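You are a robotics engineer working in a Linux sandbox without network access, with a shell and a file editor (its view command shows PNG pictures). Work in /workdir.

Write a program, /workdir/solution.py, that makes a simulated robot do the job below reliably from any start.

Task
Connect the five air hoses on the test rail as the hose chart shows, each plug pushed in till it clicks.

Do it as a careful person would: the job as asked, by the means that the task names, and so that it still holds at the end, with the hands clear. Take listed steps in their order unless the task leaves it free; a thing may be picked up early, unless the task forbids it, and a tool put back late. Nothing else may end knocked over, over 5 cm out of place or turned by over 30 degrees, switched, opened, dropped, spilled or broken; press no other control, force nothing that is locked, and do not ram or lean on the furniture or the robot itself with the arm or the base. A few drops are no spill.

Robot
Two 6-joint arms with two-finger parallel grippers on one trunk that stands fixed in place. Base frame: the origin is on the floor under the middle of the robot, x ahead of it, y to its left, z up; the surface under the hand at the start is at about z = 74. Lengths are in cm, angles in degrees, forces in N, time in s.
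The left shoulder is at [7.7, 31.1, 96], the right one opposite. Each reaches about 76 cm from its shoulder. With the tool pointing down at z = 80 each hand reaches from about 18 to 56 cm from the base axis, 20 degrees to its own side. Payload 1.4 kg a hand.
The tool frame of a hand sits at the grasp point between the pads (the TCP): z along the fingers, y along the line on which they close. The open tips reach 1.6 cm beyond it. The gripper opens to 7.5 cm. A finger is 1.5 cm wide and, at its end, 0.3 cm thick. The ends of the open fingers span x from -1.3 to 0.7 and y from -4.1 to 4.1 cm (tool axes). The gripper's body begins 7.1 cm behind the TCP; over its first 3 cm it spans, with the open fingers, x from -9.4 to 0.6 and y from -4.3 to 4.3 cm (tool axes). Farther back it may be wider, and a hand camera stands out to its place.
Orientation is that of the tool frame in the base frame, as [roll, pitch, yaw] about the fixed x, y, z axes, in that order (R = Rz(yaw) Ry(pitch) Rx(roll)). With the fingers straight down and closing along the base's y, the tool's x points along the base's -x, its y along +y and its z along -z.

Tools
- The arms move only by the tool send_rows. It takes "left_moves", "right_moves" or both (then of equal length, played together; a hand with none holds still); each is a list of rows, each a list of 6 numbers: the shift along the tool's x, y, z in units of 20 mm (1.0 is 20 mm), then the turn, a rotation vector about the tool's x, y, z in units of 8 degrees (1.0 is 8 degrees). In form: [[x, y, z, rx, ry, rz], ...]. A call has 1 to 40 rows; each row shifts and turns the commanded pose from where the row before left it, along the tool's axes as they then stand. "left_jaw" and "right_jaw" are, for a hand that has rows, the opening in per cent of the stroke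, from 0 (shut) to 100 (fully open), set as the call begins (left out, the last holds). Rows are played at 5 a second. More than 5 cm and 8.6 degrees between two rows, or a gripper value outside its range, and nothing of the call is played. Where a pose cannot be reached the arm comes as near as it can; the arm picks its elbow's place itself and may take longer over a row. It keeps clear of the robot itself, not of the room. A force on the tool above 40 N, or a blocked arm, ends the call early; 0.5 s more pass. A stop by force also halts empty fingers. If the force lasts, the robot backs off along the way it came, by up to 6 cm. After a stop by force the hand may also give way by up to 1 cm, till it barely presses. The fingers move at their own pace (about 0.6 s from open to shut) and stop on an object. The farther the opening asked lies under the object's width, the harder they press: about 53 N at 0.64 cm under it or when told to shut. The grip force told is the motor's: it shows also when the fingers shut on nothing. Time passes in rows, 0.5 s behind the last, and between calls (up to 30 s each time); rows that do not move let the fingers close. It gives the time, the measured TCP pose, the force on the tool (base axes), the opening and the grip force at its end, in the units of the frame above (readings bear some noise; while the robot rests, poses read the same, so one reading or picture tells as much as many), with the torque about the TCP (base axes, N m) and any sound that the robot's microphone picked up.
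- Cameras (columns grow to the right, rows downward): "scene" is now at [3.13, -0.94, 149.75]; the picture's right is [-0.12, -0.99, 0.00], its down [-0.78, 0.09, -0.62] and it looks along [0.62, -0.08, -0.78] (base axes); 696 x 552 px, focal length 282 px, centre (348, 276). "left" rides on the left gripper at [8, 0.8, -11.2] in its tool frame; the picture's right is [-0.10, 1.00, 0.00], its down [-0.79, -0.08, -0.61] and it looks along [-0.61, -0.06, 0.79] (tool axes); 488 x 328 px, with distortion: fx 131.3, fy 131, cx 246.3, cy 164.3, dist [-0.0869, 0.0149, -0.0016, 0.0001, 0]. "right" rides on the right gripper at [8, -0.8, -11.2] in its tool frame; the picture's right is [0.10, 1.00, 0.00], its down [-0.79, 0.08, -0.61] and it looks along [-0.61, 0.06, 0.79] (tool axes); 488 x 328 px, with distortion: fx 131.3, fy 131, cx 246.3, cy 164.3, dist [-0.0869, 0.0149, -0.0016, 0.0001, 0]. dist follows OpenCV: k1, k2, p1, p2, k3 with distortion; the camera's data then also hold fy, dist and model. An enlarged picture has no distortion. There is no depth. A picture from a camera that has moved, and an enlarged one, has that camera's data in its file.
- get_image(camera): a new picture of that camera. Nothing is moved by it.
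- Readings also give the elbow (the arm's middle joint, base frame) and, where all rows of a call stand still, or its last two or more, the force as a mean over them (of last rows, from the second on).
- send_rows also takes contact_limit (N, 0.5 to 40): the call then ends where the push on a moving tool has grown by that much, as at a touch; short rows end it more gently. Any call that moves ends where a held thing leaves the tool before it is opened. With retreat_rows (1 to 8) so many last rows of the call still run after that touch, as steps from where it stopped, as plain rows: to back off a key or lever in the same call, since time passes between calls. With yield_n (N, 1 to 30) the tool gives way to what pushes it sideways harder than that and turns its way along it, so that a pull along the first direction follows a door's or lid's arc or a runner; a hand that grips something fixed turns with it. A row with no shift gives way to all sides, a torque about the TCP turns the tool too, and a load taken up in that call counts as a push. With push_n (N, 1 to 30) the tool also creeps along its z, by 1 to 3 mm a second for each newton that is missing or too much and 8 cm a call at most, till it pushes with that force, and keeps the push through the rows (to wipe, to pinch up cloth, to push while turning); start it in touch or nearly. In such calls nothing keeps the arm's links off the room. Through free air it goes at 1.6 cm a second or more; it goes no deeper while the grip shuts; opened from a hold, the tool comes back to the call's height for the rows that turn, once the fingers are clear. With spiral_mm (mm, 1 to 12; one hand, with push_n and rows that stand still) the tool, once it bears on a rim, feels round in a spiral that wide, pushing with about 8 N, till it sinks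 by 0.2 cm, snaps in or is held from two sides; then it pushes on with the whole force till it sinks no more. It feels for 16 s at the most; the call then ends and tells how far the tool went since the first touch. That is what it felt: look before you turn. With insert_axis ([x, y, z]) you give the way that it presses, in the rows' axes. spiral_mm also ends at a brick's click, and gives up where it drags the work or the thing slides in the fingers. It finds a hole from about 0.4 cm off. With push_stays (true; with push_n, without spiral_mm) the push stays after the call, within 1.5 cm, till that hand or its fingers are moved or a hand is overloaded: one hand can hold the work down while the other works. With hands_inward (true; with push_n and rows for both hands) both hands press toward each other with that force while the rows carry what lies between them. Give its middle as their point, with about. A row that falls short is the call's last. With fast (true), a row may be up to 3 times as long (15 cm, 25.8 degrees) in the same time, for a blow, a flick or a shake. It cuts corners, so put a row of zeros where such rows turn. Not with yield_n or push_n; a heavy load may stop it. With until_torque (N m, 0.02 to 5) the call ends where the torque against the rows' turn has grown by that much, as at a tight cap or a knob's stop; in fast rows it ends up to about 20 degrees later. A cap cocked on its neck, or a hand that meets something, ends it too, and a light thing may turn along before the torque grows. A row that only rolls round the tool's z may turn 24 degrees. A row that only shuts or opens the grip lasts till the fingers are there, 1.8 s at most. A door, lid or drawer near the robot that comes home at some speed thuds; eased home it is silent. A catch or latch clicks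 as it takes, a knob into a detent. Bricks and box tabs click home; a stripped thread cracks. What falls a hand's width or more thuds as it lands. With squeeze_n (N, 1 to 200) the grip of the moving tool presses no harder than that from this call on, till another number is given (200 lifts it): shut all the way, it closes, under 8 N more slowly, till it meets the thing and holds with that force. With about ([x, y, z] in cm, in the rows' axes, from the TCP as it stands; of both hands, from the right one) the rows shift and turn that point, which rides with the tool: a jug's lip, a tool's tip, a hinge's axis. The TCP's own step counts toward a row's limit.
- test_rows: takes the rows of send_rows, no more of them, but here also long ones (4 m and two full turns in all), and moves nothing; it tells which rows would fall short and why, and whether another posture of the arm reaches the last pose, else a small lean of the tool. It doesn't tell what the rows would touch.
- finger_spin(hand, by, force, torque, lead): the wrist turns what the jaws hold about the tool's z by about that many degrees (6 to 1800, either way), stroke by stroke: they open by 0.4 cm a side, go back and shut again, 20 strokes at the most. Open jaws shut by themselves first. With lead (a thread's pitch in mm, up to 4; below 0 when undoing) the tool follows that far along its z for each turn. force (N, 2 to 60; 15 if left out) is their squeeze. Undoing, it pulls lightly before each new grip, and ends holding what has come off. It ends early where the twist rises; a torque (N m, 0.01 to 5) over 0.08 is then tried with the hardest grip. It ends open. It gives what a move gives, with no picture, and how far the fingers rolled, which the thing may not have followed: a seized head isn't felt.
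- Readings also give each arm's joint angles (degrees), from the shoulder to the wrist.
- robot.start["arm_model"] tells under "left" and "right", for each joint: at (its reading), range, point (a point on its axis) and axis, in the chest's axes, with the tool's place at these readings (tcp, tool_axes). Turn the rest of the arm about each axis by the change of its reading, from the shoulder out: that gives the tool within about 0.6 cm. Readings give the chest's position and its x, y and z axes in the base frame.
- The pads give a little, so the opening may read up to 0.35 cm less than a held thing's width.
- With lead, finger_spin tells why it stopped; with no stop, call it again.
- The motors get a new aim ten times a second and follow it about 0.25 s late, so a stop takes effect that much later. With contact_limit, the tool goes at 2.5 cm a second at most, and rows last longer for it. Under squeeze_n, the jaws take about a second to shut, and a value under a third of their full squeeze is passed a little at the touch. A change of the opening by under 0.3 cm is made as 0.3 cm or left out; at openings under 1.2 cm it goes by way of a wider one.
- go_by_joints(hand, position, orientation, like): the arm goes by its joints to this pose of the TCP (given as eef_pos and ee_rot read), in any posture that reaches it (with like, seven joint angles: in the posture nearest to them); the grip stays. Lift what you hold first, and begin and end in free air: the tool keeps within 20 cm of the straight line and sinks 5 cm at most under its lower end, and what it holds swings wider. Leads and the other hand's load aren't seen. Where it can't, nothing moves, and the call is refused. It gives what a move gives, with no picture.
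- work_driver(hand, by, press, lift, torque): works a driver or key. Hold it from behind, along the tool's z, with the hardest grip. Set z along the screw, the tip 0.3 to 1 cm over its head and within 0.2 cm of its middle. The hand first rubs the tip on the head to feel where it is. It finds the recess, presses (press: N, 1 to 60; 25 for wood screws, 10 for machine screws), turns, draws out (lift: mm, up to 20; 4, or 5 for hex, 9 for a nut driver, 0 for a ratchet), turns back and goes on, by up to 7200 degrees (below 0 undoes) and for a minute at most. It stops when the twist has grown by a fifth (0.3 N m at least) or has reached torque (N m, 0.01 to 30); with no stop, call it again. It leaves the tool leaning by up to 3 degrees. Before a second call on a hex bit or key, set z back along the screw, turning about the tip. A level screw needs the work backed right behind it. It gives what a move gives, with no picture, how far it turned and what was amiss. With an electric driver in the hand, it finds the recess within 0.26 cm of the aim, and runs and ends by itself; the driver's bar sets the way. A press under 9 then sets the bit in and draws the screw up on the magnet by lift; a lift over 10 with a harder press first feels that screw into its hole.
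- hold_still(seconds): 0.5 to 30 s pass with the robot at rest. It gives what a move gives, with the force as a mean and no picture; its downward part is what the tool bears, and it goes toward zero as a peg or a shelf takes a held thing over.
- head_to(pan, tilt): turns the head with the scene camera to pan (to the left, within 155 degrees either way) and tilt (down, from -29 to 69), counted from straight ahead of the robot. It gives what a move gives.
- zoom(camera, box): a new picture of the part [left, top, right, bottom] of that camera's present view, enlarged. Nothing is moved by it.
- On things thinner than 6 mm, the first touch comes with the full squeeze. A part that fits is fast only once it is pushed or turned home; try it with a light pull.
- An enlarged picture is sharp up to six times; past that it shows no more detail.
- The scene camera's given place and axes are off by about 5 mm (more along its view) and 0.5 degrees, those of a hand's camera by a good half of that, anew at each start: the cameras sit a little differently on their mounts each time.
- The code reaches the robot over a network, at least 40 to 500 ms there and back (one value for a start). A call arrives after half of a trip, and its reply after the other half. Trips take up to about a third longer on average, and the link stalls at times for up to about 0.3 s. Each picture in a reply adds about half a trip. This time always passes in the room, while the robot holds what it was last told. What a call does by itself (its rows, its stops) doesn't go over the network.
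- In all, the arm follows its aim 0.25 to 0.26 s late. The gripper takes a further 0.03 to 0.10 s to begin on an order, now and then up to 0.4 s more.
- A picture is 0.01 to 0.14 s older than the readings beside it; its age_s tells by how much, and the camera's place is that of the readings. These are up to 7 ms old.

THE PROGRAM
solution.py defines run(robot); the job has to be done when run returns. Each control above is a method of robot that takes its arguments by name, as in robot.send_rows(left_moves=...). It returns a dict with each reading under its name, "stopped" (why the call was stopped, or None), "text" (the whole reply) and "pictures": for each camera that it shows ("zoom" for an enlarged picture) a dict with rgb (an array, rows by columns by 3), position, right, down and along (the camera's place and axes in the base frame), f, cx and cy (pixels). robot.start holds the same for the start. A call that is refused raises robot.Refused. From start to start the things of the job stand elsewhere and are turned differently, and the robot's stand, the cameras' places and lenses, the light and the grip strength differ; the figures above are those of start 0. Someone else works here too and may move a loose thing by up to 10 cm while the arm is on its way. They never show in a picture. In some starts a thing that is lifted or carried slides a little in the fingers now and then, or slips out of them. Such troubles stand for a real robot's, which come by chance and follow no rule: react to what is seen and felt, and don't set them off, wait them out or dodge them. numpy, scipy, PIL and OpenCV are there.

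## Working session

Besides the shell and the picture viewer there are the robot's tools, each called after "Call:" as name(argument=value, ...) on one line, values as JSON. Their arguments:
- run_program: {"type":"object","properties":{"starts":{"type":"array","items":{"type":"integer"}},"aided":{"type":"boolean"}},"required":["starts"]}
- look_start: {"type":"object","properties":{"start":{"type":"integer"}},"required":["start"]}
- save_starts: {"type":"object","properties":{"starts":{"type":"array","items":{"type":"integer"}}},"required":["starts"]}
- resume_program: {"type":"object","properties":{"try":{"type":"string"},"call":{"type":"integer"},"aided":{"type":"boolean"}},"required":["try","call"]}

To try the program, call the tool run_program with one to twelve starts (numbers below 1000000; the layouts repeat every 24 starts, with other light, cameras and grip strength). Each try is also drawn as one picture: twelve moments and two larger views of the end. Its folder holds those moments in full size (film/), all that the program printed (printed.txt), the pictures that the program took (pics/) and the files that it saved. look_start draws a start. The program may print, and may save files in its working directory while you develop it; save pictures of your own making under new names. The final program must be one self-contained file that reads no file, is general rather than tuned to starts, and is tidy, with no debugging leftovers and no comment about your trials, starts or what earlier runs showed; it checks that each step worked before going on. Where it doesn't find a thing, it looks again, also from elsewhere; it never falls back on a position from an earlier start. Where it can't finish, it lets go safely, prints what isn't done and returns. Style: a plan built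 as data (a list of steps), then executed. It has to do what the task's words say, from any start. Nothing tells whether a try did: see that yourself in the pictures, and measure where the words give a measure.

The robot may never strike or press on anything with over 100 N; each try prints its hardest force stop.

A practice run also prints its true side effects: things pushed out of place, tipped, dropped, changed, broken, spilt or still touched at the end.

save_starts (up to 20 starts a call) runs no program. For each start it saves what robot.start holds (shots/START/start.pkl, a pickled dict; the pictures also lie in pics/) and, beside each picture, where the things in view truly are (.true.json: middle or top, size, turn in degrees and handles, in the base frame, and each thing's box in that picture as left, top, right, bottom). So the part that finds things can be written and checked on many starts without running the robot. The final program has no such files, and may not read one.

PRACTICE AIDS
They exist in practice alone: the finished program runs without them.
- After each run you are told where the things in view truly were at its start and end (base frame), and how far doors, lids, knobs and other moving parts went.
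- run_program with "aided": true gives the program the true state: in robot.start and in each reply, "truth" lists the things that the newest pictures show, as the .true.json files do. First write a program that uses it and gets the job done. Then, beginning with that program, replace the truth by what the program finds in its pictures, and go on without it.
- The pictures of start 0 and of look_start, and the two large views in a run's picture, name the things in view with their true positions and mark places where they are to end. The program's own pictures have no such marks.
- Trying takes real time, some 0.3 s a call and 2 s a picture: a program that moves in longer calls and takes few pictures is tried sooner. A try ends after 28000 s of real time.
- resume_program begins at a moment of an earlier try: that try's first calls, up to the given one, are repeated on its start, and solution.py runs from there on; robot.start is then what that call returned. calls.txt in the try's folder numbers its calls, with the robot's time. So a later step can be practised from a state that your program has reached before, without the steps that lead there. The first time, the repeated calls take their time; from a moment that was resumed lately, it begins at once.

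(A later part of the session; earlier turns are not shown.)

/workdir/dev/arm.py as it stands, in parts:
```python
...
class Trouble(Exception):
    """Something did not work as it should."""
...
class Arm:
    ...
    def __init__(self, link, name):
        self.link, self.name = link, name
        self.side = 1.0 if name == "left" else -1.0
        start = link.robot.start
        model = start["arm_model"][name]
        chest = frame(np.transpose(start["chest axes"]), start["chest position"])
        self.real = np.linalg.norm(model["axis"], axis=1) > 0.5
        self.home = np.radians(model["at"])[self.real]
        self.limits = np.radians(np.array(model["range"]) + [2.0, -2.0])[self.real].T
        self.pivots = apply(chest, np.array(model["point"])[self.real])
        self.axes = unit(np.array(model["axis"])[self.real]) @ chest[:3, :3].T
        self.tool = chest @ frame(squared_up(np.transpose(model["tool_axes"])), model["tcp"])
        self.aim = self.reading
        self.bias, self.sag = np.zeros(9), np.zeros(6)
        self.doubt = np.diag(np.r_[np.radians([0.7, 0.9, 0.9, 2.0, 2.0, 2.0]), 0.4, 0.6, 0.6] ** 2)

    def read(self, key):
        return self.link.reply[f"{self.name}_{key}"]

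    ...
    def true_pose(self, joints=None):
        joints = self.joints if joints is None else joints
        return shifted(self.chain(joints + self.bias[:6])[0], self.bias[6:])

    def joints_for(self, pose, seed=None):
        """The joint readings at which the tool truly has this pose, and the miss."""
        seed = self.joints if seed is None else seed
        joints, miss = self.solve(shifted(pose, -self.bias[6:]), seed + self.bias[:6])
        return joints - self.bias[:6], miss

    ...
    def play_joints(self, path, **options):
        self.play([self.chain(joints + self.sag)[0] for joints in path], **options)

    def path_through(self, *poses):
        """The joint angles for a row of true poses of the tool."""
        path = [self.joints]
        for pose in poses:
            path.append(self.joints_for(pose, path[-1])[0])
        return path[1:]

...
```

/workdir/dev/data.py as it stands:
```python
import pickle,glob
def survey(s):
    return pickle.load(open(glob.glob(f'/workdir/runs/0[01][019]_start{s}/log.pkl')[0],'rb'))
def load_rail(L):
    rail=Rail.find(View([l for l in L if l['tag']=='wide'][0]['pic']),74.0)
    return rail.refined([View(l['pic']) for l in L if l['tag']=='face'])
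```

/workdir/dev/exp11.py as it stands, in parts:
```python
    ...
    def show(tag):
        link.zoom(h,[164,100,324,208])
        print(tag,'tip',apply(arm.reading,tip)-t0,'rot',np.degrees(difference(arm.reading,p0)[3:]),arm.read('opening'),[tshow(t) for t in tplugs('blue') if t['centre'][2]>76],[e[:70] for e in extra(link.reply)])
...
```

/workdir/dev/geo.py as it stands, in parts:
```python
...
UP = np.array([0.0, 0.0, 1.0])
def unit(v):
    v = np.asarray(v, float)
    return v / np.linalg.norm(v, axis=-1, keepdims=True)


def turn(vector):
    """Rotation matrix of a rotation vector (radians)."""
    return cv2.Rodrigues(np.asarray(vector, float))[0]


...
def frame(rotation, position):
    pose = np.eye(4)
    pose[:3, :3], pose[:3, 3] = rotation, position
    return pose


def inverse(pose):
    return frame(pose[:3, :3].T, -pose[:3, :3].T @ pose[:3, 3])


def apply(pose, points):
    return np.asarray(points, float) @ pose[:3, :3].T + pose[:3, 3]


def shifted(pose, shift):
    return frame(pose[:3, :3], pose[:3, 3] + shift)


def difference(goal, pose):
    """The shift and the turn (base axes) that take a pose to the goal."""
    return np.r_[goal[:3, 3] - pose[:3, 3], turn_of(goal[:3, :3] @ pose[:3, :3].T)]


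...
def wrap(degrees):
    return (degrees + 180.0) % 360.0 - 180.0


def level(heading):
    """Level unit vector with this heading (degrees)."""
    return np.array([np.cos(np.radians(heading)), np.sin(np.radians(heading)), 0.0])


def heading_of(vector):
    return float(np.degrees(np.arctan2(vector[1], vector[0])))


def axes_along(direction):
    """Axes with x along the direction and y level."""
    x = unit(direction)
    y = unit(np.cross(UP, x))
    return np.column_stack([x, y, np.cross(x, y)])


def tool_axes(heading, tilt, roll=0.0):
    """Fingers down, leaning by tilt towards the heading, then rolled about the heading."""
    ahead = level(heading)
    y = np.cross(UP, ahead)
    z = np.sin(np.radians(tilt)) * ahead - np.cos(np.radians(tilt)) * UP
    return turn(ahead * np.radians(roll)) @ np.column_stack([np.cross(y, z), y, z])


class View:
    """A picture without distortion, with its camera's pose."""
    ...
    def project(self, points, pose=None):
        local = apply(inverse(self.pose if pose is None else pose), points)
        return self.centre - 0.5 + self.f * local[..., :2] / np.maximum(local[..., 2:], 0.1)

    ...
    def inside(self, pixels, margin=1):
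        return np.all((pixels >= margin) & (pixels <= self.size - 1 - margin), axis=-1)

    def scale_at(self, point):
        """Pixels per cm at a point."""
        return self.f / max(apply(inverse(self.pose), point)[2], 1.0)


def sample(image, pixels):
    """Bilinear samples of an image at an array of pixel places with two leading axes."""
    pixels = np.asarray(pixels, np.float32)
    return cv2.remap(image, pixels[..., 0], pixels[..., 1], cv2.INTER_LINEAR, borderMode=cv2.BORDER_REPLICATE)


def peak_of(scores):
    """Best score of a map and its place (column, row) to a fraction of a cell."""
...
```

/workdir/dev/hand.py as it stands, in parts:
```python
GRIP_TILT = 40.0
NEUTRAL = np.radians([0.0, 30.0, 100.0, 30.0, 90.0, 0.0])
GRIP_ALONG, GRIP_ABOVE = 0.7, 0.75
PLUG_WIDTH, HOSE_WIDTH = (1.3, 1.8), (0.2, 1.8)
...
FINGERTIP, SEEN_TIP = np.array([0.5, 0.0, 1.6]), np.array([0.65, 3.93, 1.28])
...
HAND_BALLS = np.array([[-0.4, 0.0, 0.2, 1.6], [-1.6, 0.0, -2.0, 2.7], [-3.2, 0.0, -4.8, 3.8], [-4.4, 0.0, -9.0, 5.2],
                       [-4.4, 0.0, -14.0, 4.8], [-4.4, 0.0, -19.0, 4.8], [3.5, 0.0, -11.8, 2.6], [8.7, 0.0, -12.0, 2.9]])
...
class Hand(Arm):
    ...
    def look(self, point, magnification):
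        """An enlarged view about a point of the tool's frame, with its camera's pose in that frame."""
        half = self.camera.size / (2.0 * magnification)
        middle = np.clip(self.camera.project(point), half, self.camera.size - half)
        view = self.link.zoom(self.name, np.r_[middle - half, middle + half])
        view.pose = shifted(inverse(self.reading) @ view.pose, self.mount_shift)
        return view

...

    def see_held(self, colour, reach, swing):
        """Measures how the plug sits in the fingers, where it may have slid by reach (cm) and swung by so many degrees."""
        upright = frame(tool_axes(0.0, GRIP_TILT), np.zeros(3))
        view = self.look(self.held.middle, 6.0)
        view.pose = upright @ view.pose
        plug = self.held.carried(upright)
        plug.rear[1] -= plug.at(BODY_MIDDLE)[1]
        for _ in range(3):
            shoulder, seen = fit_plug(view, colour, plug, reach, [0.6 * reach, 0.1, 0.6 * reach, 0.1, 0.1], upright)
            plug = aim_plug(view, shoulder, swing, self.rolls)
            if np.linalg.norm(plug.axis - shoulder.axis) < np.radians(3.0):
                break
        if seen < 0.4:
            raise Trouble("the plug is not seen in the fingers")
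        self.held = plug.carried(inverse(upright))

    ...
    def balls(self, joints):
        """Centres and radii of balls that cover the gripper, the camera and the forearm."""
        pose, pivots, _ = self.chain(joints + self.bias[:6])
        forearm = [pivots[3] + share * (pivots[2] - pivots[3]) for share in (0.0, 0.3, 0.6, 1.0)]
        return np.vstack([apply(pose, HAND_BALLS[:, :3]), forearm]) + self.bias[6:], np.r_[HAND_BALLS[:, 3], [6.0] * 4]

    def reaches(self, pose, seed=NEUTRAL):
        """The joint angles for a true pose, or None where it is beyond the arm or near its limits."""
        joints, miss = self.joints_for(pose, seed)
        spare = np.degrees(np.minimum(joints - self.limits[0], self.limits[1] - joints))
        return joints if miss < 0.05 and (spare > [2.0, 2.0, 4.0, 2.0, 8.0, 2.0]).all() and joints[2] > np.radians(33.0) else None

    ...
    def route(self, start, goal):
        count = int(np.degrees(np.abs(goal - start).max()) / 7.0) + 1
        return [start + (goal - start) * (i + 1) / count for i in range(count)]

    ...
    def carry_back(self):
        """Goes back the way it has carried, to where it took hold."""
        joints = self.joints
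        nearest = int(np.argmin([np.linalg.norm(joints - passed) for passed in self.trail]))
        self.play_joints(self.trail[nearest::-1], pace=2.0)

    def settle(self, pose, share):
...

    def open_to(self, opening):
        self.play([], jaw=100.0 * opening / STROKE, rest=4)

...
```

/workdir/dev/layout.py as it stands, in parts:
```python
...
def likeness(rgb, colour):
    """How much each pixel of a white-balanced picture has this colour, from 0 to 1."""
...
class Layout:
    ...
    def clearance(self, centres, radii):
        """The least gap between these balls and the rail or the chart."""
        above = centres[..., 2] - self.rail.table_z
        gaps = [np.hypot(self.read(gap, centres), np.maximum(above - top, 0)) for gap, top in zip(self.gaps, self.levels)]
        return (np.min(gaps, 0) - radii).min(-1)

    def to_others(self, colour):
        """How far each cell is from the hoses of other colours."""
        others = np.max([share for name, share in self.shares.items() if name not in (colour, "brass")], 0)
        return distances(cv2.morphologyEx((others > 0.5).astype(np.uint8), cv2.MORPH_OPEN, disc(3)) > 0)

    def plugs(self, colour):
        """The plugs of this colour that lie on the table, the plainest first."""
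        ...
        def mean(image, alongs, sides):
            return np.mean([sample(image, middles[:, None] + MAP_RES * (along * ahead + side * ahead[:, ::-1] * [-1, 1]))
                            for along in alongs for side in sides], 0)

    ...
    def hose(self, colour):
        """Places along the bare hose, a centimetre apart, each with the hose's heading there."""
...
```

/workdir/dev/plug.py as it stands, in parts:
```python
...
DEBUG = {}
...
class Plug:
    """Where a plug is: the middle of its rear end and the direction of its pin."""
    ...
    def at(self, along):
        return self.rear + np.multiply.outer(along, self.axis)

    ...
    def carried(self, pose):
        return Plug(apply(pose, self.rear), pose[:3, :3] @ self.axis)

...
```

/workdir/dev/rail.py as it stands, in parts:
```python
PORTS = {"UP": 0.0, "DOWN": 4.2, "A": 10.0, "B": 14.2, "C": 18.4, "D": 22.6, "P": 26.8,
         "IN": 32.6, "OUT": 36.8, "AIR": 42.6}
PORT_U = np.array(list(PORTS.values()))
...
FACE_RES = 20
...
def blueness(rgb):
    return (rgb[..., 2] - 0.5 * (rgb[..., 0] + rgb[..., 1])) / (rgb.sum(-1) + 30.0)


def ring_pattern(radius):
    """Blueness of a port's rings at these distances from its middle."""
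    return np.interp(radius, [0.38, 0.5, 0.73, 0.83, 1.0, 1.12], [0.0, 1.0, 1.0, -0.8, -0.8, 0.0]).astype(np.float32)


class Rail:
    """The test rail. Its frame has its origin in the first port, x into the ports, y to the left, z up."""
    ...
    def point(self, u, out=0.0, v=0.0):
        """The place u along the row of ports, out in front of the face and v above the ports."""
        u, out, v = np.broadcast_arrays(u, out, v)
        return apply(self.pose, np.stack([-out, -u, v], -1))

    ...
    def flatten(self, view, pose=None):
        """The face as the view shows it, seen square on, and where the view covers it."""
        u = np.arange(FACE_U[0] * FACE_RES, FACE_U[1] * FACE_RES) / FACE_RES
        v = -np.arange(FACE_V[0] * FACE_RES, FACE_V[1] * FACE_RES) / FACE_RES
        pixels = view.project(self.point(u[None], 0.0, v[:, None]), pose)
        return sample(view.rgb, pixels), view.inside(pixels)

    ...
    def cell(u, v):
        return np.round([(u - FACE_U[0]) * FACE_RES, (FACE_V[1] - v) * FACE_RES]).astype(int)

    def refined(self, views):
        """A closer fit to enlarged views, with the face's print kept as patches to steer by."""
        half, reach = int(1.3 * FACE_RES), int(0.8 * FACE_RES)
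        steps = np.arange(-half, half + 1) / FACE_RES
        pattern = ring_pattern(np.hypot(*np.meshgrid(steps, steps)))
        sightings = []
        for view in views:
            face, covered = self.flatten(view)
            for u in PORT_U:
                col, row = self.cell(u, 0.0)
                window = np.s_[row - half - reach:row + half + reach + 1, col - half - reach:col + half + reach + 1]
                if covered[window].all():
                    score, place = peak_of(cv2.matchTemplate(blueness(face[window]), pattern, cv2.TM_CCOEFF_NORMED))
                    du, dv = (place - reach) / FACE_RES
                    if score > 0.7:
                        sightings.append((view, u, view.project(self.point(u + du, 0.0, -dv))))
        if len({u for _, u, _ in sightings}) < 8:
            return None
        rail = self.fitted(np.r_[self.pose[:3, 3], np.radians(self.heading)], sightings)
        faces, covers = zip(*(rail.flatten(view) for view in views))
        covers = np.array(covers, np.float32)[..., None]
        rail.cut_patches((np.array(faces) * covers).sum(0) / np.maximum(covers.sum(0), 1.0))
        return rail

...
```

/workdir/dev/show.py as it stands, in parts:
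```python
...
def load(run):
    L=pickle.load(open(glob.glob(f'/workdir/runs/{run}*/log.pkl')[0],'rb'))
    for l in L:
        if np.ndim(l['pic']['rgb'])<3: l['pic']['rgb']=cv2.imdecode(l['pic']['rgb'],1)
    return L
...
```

```bash
cd /workdir/dev; cp plan.py plan_v1.py; cp job.py job_v1.py; cp hand.py hand_v1.py
cat > plan.py <<'E'


PARKED = np.array([26.0, 46.0, 102.0])
RISES = np.array([0.0, 4.0, 8.0, 13.0, 19.0, 27.0])
GLIDE = np.array([0.0, 0.42, 0.66, 0.88, 1.0, 1.0])
FINGER_OPENING = 3.6
HOSE_SPAN = 7.6
SKEWS, TILTS = (0.0, -22.0, 22.0, -45.0, 45.0), (0.0, 15.0, 30.0, 40.0, 44.0, 47.0)

Grasp = namedtuple("Grasp", "hand pose ascent cost opening plug")


def parked(hand):
    return frame(tool_axes(0.0, 0.0), PARKED * [1, hand.side, 1])


def grip_pose(plug):
    """The pose of the tool that holds a plug for pushing it in."""
    axes = axes_along(plug.axis)
    return frame(axes @ tool_axes(0.0, GRIP_TILT), plug.at(GRIP_ALONG) + GRIP_ABOVE * axes[:, 2])


def pinch_pose(place, heading, tilt):
    """The pose of the tool whose fingertips stand on the table to both sides of this place."""
    axes = tool_axes(heading, tilt)
    return frame(axes, place - axes @ FINGERTIP)


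class Planner:
    """Chooses how to take one hose and where to lay it down, from one look at the table.

    whim is the size of a random cost, by which a repeated try comes to choose differently.
    """

    def __init__(self, layout, hands, colour, whim):
        self.layout, self.hands, self.colour, self.whim = layout, hands, colour, whim
        self.plugs, self.spots = layout.plugs(colour), layout.hose(colour)
        self.others = layout.to_others(colour)
        self.points = np.array([place for place, _ in self.spots] + [plug.at(s) for plug in self.plugs for s in (0.5, 2.0)])

    def side_of(self, plug):
        """1 where the hose bends to the right behind the plug, else -1."""
        local = apply(inverse(plug.pose), self.points)
        return -1.0 if local[local[:, 0] < -3.0, 1].sum() > 0 else 1.0

    def lies_free(self, plug):
        """Whether the hose's other end keeps to its own side, clear of this plug."""
        along, beside, _ = apply(inverse(plug.pose), self.points).T
        crowded = ((np.abs(along - 1.0) < 2.6) & (np.abs(np.abs(beside) - 1.85) < 0.75)).any()
        return not crowded and all(-self.side_of(plug) * apply(inverse(plug.pose), other.middle)[1] > 2.6
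                                   for other in self.plugs if other is not plug)

    def way_up(self, hand, pose, drifts, margin):
        """Joint angles from a pose up to the carrying height, drifting aside so far, that keep a margin from rail and chart."""
        path = [NEUTRAL]
        for rise, drift in zip(RISES, drifts):
            joints = hand.reaches(shifted(pose, rise * UP + drift), path[-1])
            if joints is None or self.layout.clearance(*hand.balls(joints)) < margin:
                return None
            path.append(joints)
        way = hand.route(path[-1], hand.joints_for(parked(hand), NEUTRAL)[0])
        return path[1:] if all(self.layout.clearance(*hand.balls(joints)) > margin for joints in way) else None

    def ascent(self, hand, pose, margin):
        """The straightest way up from a pose, or None."""
        drifts = np.outer(np.maximum(RISES - 4.0, 0.0), level(heading_of(hand.pivots[0] - pose[:3, 3])))
        leans = (0.0, 0.3, 0.6, -0.3) if hand.reaches(pose) is not None else ()
        return next(filter(None, (self.way_up(hand, pose, lean * drifts, margin) for lean in leans)), None)

    def finger_room(self, pose, opening):
        """How far the open fingers at this pose are from the other hoses."""
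        marks = [[x, y, FINGERTIP[2] + min(x, 0.0)] for x in (-1.2, 0.5) for y in np.linspace(-0.55, 0.55, 7) * opening]
        return float(self.layout.read(self.others, apply(pose, marks)).min())

    def grips(self, plugs, hands, room):
        """The grips by which these hands could push these plugs in and that leave the fingers this room, the easiest first."""
        grasps = []
        for hand, plug in product(hands, plugs):
            pose = grip_pose(plug)
            ascent = self.ascent(hand, pose, 0.4) if self.finger_room(pose, FINGER_OPENING) > room else None
            if ascent:
                grasps.append(Grasp(hand, pose, ascent, hand.strain(plug.middle, plug.heading), FINGER_OPENING, plug))
        return sorted(grasps, key=lambda grasp: grasp.cost)

    def pinches(self, spots, plugs, room=0.3):
        """The easiest pinches of the hose at these spots or of these plugs, one for each hand, part and heading."""
        parts = [(*spot, None) for spot in spots] + [(plug.middle, plug.heading, plug) for plug in plugs]
        options, grasps = [], {}
        for hand, (place, along, plug), skew, back, tilt in product(self.hands, parts, SKEWS, (0.0, 180.0), TILTS):
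            heading, opening = wrap(along + skew + back), FINGER_OPENING + abs(skew) / 28.0 + 0.4 * bool(plug)
            strain = hand.strain(place, heading, tilt)
            if strain > 4.0 or plug and abs(skew) > 30.0:
                continue
            pose = pinch_pose(np.r_[place[:2], self.layout.rail.table_z], heading, tilt)
            tips = apply(pose, FINGERTIP + np.outer([-0.54, 0.54], [0.0, opening, 0.0]))
            spare = self.finger_room(pose, opening)
            gap = float(self.layout.clearance(apply(pose, HAND_BALLS[:, :3]), HAND_BALLS[:, 3]))
            if spare > room and gap > 0.8 and np.linalg.norm((tips[:, None] - self.points)[..., :2], axis=-1).min() > 1.2:
                cost = 0.5 * strain + 1.0 / (spare + 0.2) + 4.0 / gap + (skew / 35.0) ** 2 + max(tilt - 40.0, 0.0) / 10.0
                options.append((cost + self.whim * np.random.rand(), gap, hand, pose, opening, plug, round(heading / 25.0)))
        for cost, gap, hand, pose, opening, plug, sector in sorted(options, key=lambda option: option[0])[:600]:
            kind = (hand, plug, sector)
            ascent = None if kind in grasps else self.ascent(hand, pose, min(0.7 * gap, 2.5))
            if ascent:
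                grasps[kind] = Grasp(hand, pose, ascent, cost, opening, plug)
        return list(grasps.values())

    def trailing(self, grasp):
        """From the pinch to where the hose's free ends should touch down, so that they come to lie behind it, side by side."""
        if grasp.plug:
            return grasp.plug.pose[:3, :3] @ [4.0, -1.4 * HOSE_SPAN * self.side_of(grasp.plug), 0.0]
        ends = [plug.tip for plug in self.plugs] or self.points
        way = (np.mean(ends, 0) - grasp.pose[:3, 3]) * [1, 1, 0]
        return unit(way) * np.clip(np.linalg.norm(way) + 3.0, 12.0, 18.0)

    def placing(self, grasp, plug, hands):
        """Where to lay the pinched hose down, so that one of these hands can grip this plug of it."""
        layout, held, trailing = self.layout, grasp.pose[:3, 3], self.trailing(grasp)
        heading, tilt = heading_of(grasp.pose[:3, 1]) - 90.0, np.degrees(np.arccos(-grasp.pose[2, 2]))
        shape = np.vstack([self.points - held, trailing, 0.8 * trailing])
        xs, ys = np.meshgrid(np.arange(27.0, 56.0, 1.5), np.arange(-48.0, 49.0, 1.5))
        goals, options = np.column_stack([xs.ravel(), ys.ravel(), np.full(xs.size, held[2])]), []
        for swing in np.arange(-180.0, 180.0, 12.0):
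            spin = turn(np.radians(swing) * UP)
            points = goals[:, None] + shape @ spin.T
            places, pointing = goals + spin @ (plug.middle - held), plug.heading + swing
            room = np.minimum(layout.read(layout.gaps[0], points), layout.read(layout.to_edge, points) - 1.0).min(1)
            apart = layout.read(self.others, points[:, :-2]).min(1)
            strain = np.maximum(*(grasp.hand.strain(at, heading + swing, tilt) for at in (goals, goals + spin @ trailing)))
            cost = (0.5 * strain + 1.2 * np.min([hand.strain(places, pointing) for hand in hands], 0)
                    + (np.maximum(6.0 - room, 0) / 2.5) ** 2 + (np.maximum(4.5 - apart, 0) / 2.0) ** 2
                    + 99.0 * ((room < 1.5) | (strain > 3.2)))
            options += [(cost[i], frame(spin, goals[i] - spin @ held)) for i in np.argsort(cost)[:10] if cost[i] < 99.0]
        for cost, move in sorted(options, key=lambda option: option[0])[:80]:
            ascent = self.way_up(grasp.hand, move @ grasp.pose, np.outer(GLIDE, move[:3, :3] @ trailing), 1.0)
            if ascent and self.grips([plug.carried(move)], hands, -1.0):
                return grasp._replace(pose=move @ grasp.pose, ascent=ascent, cost=cost)
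        return None

    def transfer(self, plugs, hands):
        """The best pair of a pinch and a placing that brings one of these plugs to one of these hands, or None."""
        grasps = [grasp._replace(cost=grasp.cost + (grasp.plug not in plugs)) for grasp in self.pinches(self.spots, self.plugs)]
        pairs = []
        for grasp in sorted(grasps, key=lambda grasp: grasp.cost)[:12]:
            stand_in = Plug(grasp.pose[:3, 3], self.trailing(grasp))
            placing = self.placing(grasp, (plugs + self.plugs + [stand_in])[0], hands)
            pairs += [(grasp, placing)] * bool(placing)
        return min(pairs, key=lambda pair: pair[0].cost + pair[1].cost, default=None)

    def freeing(self, goals, hands):
        """A pair of a pinch and a low placing that lays the hose's free plug like one of these goals, or None."""
        for goal, grasp in product(goals, self.pinches([], self.plugs[:1], -1.0)):
            pose = goal.pose @ inverse(grasp.plug.pose) @ grasp.pose
            ascent = self.ascent(grasp.hand, pose, 0.5)
            if ascent and self.grips([goal], hands, -1.0):
                return grasp._replace(ascent=grasp.ascent[:3]), grasp._replace(pose=pose, ascent=ascent[:3])
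        return None
E
python - <<'E'
s=open('hand.py').read()
s=s.replace("GRIP_ALONG, GRIP_ABOVE = 0.7, 0.75","GRIP_ALONG, GRIP_ABOVE = 0.65, 0.75")
s=s.replace('''    def see_held(self''','''    def see_hose(self, colour, points, place):
        """How far these points of a hose are seen from where they should be. place is the part that matters."""
        tool = self.true_pose()
        view = self.look(apply(inverse(tool), place), 2.0)
        view.pose = tool @ view.pose
        scale = view.scale_at(place)
        ground = cv2.medianBlur(view.rgb.astype(np.uint8), int(6.0 * scale) | 1)
        rgb = (cv2.GaussianBlur(view.rgb, (0, 0), 1.0) + 4.0) / (ground + np.float32(4.0))
        share = np.clip((rgb.min(-1) - 1.06) / 0.2, 0, 1) if colour == "white" else likeness(rgb, colour)
        steps = np.arange(-4.4, 4.5, 0.2)
        shifts = np.array(list(product(steps, steps, (-0.8, -0.4, 0.0, 0.4, 0.8))))
        pixels = view.project(points[np.linalg.norm(points - place, axis=1) < 11.0] + shifts[:, None])
        scores = (sample(cv2.GaussianBlur(share, (0, 0), 0.12 * scale), pixels) * view.inside(pixels)).mean(1)
        best = np.argmax(scores - shifts ** 2 @ [0.006, 0.006, 0.08])
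        DEBUG.update(hose=scores[best])
        if scores[best] < 0.3:
            raise Trouble("the hose is not where it was")
        return shifts[best]

    def see_held(self''')
s=s.replace("[0.6 * reach, 0.1, 0.6 * reach","[0.6 * reach, 0.13, 0.6 * reach")
s=s.replace("joints[2] > np.radians(33.0)","joints[2] > np.radians(26.0)")
s=s.replace('''    def open_to(self''','''    def hover(self, pose, height):
        """Comes straight down to this height above a pose, and makes up for the sag from now on."""
        path = self.path_through(shifted(pose, (height + 1.5) * UP), shifted(pose, height * UP))
        self.play_joints(path, pace=1.5)
        self.sag += 0.8 * np.clip(path[-1] - self.joints, -0.04, 0.04)

    def set_down(self, pose, press, tolerance):
        """Lowers the open fingers gently to a pose on the table, and once more where they come to stand off it."""
        aim = shifted(pose, -press * UP)
        for _ in range(3):
            self.move(shifted(aim, (press + 0.8) * UP), pace=0.8)
            with suppress(Stopped):
                self.move(aim, pace=0.3)
            miss = difference(pose, self.true_pose())[:3]
            DEBUG.setdefault('miss', []).append(miss)
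            if np.linalg.norm(miss[:2]) < tolerance and miss[2] > -0.8:
                return
            aim = shifted(aim, 0.9 * miss * [1, 1, 0])

    def close_on(self, widths):
        with suppress(Stopped):
            self.open_to(0.0)
        if self.link.reply["stopped"]:
            self.open_to(0.0)
        if not widths[0] < self.read("opening") < widths[1]:
            raise Trouble("the fingers did not close on it")
        self.trail = [self.joints]

    def open_to(self''')
s=s.replace('''        joints = self.joints
        nearest = int(np.argmin([np.linalg.norm(joints - passed) for passed in self.trail]))
        self.play_joints(self.trail[nearest::-1], pace=2.0)
''','''        self.play_joints(self.trail[self.nearest(self.trail)::-1], pace=1.5)

    def nearest(self, path):
        """The index of the joint angles on a path that the arm is nearest to."""
        return int(np.argmin(np.linalg.norm(np.array(path) - self.joints, axis=1)))
''')
open('hand.py','w').write(s)
s=open('arm.py').read().replace("+ [2.0, -2.0]","+ [3.0, -3.0]"); open('arm.py','w').write(s)

s=open('rail.py').read()
a=s.index("    def refined(self, views):"); b=s.index("        if len({u for _, u, _ in sightings}) < 8:")
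s=s[:a]+'''    def open_ports(self, views):
        """The sightings of ports without a plug: the view, the place along the rail and the pixel."""
        half, reach = int(1.3 * FACE_RES), int(0.8 * FACE_RES)
        steps = np.arange(-half, half + 1) / FACE_RES
        pattern = ring_pattern(np.hypot(*np.meshgrid(steps, steps)))
        sightings = []
        for view in views:
            face, covered = self.flatten(view)
            for u in PORT_U:
                col, row = self.cell(u, 0.0)
                window = np.s_[row - half - reach:row + half + reach + 1, col - half - reach:col + half + reach + 1]
                if covered[window].all():
                    score, place = peak_of(cv2.matchTemplate(blueness(face[window]), pattern, cv2.TM_CCOEFF_NORMED))
                    du, dv = (place - reach) / FACE_RES
                    DEBUG.setdefault('ring', []).append((u, score))
                    if score > 0.7:
                        sightings.append((view, u, view.project(self.point(u + du, 0.0, -dv))))
        return sightings

    def refined(self, views):
        """A closer fit to enlarged views, with the face's print kept as patches to steer by."""
        sightings = self.open_ports(views)
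'''+s[b:]
open('rail.py','w').write(s)
E
python - <<'E'
exec(open('/workdir/dev/show.py').read())
for run in ('030_start24','030_start25','030_start29','030_start3'):
    L=load(run); rail=Rail(L[-1]['rail']); DEBUG['ring']=[]
    rail.open_ports([View(l['pic']) for l in L[-3:]])
    print(run,[(p,L[-1]['filled'].get(p,'-')[0],round(max([s for u,s in DEBUG['ring'] if u==PORTS[p]],default=9),2)) for p in PORTS])
E
```

```text
030_start24 [('UP', 'r', 0.02), ('DOWN', '-', 0.93), ('A', '-', 0.94), ('B', '-', 0.94), ('C', '-', 0.93), ('D', '-', 0.93), ('P', 'b', 0.18), ('IN', '-', 0.93), ('OUT', '-', 0.92), ('AIR', 'b', 0.19)]
030_start25 [('UP', 'r', 0.02), ('DOWN', 'y', 0.02), ('A', 'r', 0.02), ('B', 'y', 0.01), ('C', 'g', 0.0), ('D', '-', 0.94), ('P', 'b', 0.19), ('IN', 'g', 0.01), ('OUT', '-', 0.94), ('AIR', 'b', 0.19)]
030_start29 [('UP', 'r', 0.03), ('DOWN', 'y', 0.03), ('A', 'r', 0.0), ('B', '-', 0.93), ('C', '-', 0.93), ('D', '-', 0.93), ('P', 'b', 0.14), ('IN', '-', 0.93), ('OUT', 'w', 0.02), ('AIR', 'b', 0.11)]
030_start3 [('UP', 'r', 0.29), ('DOWN', '-', 0.94), ('A', 'r', 0.08), ('B', '-', 0.95), ('C', 'g', 0.0), ('D', '-', 0.94), ('P', 'b', 0.19), ('IN', 'g', 0.01), ('OUT', 'w', 0.05), ('AIR', 'b', 0.18)]
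```

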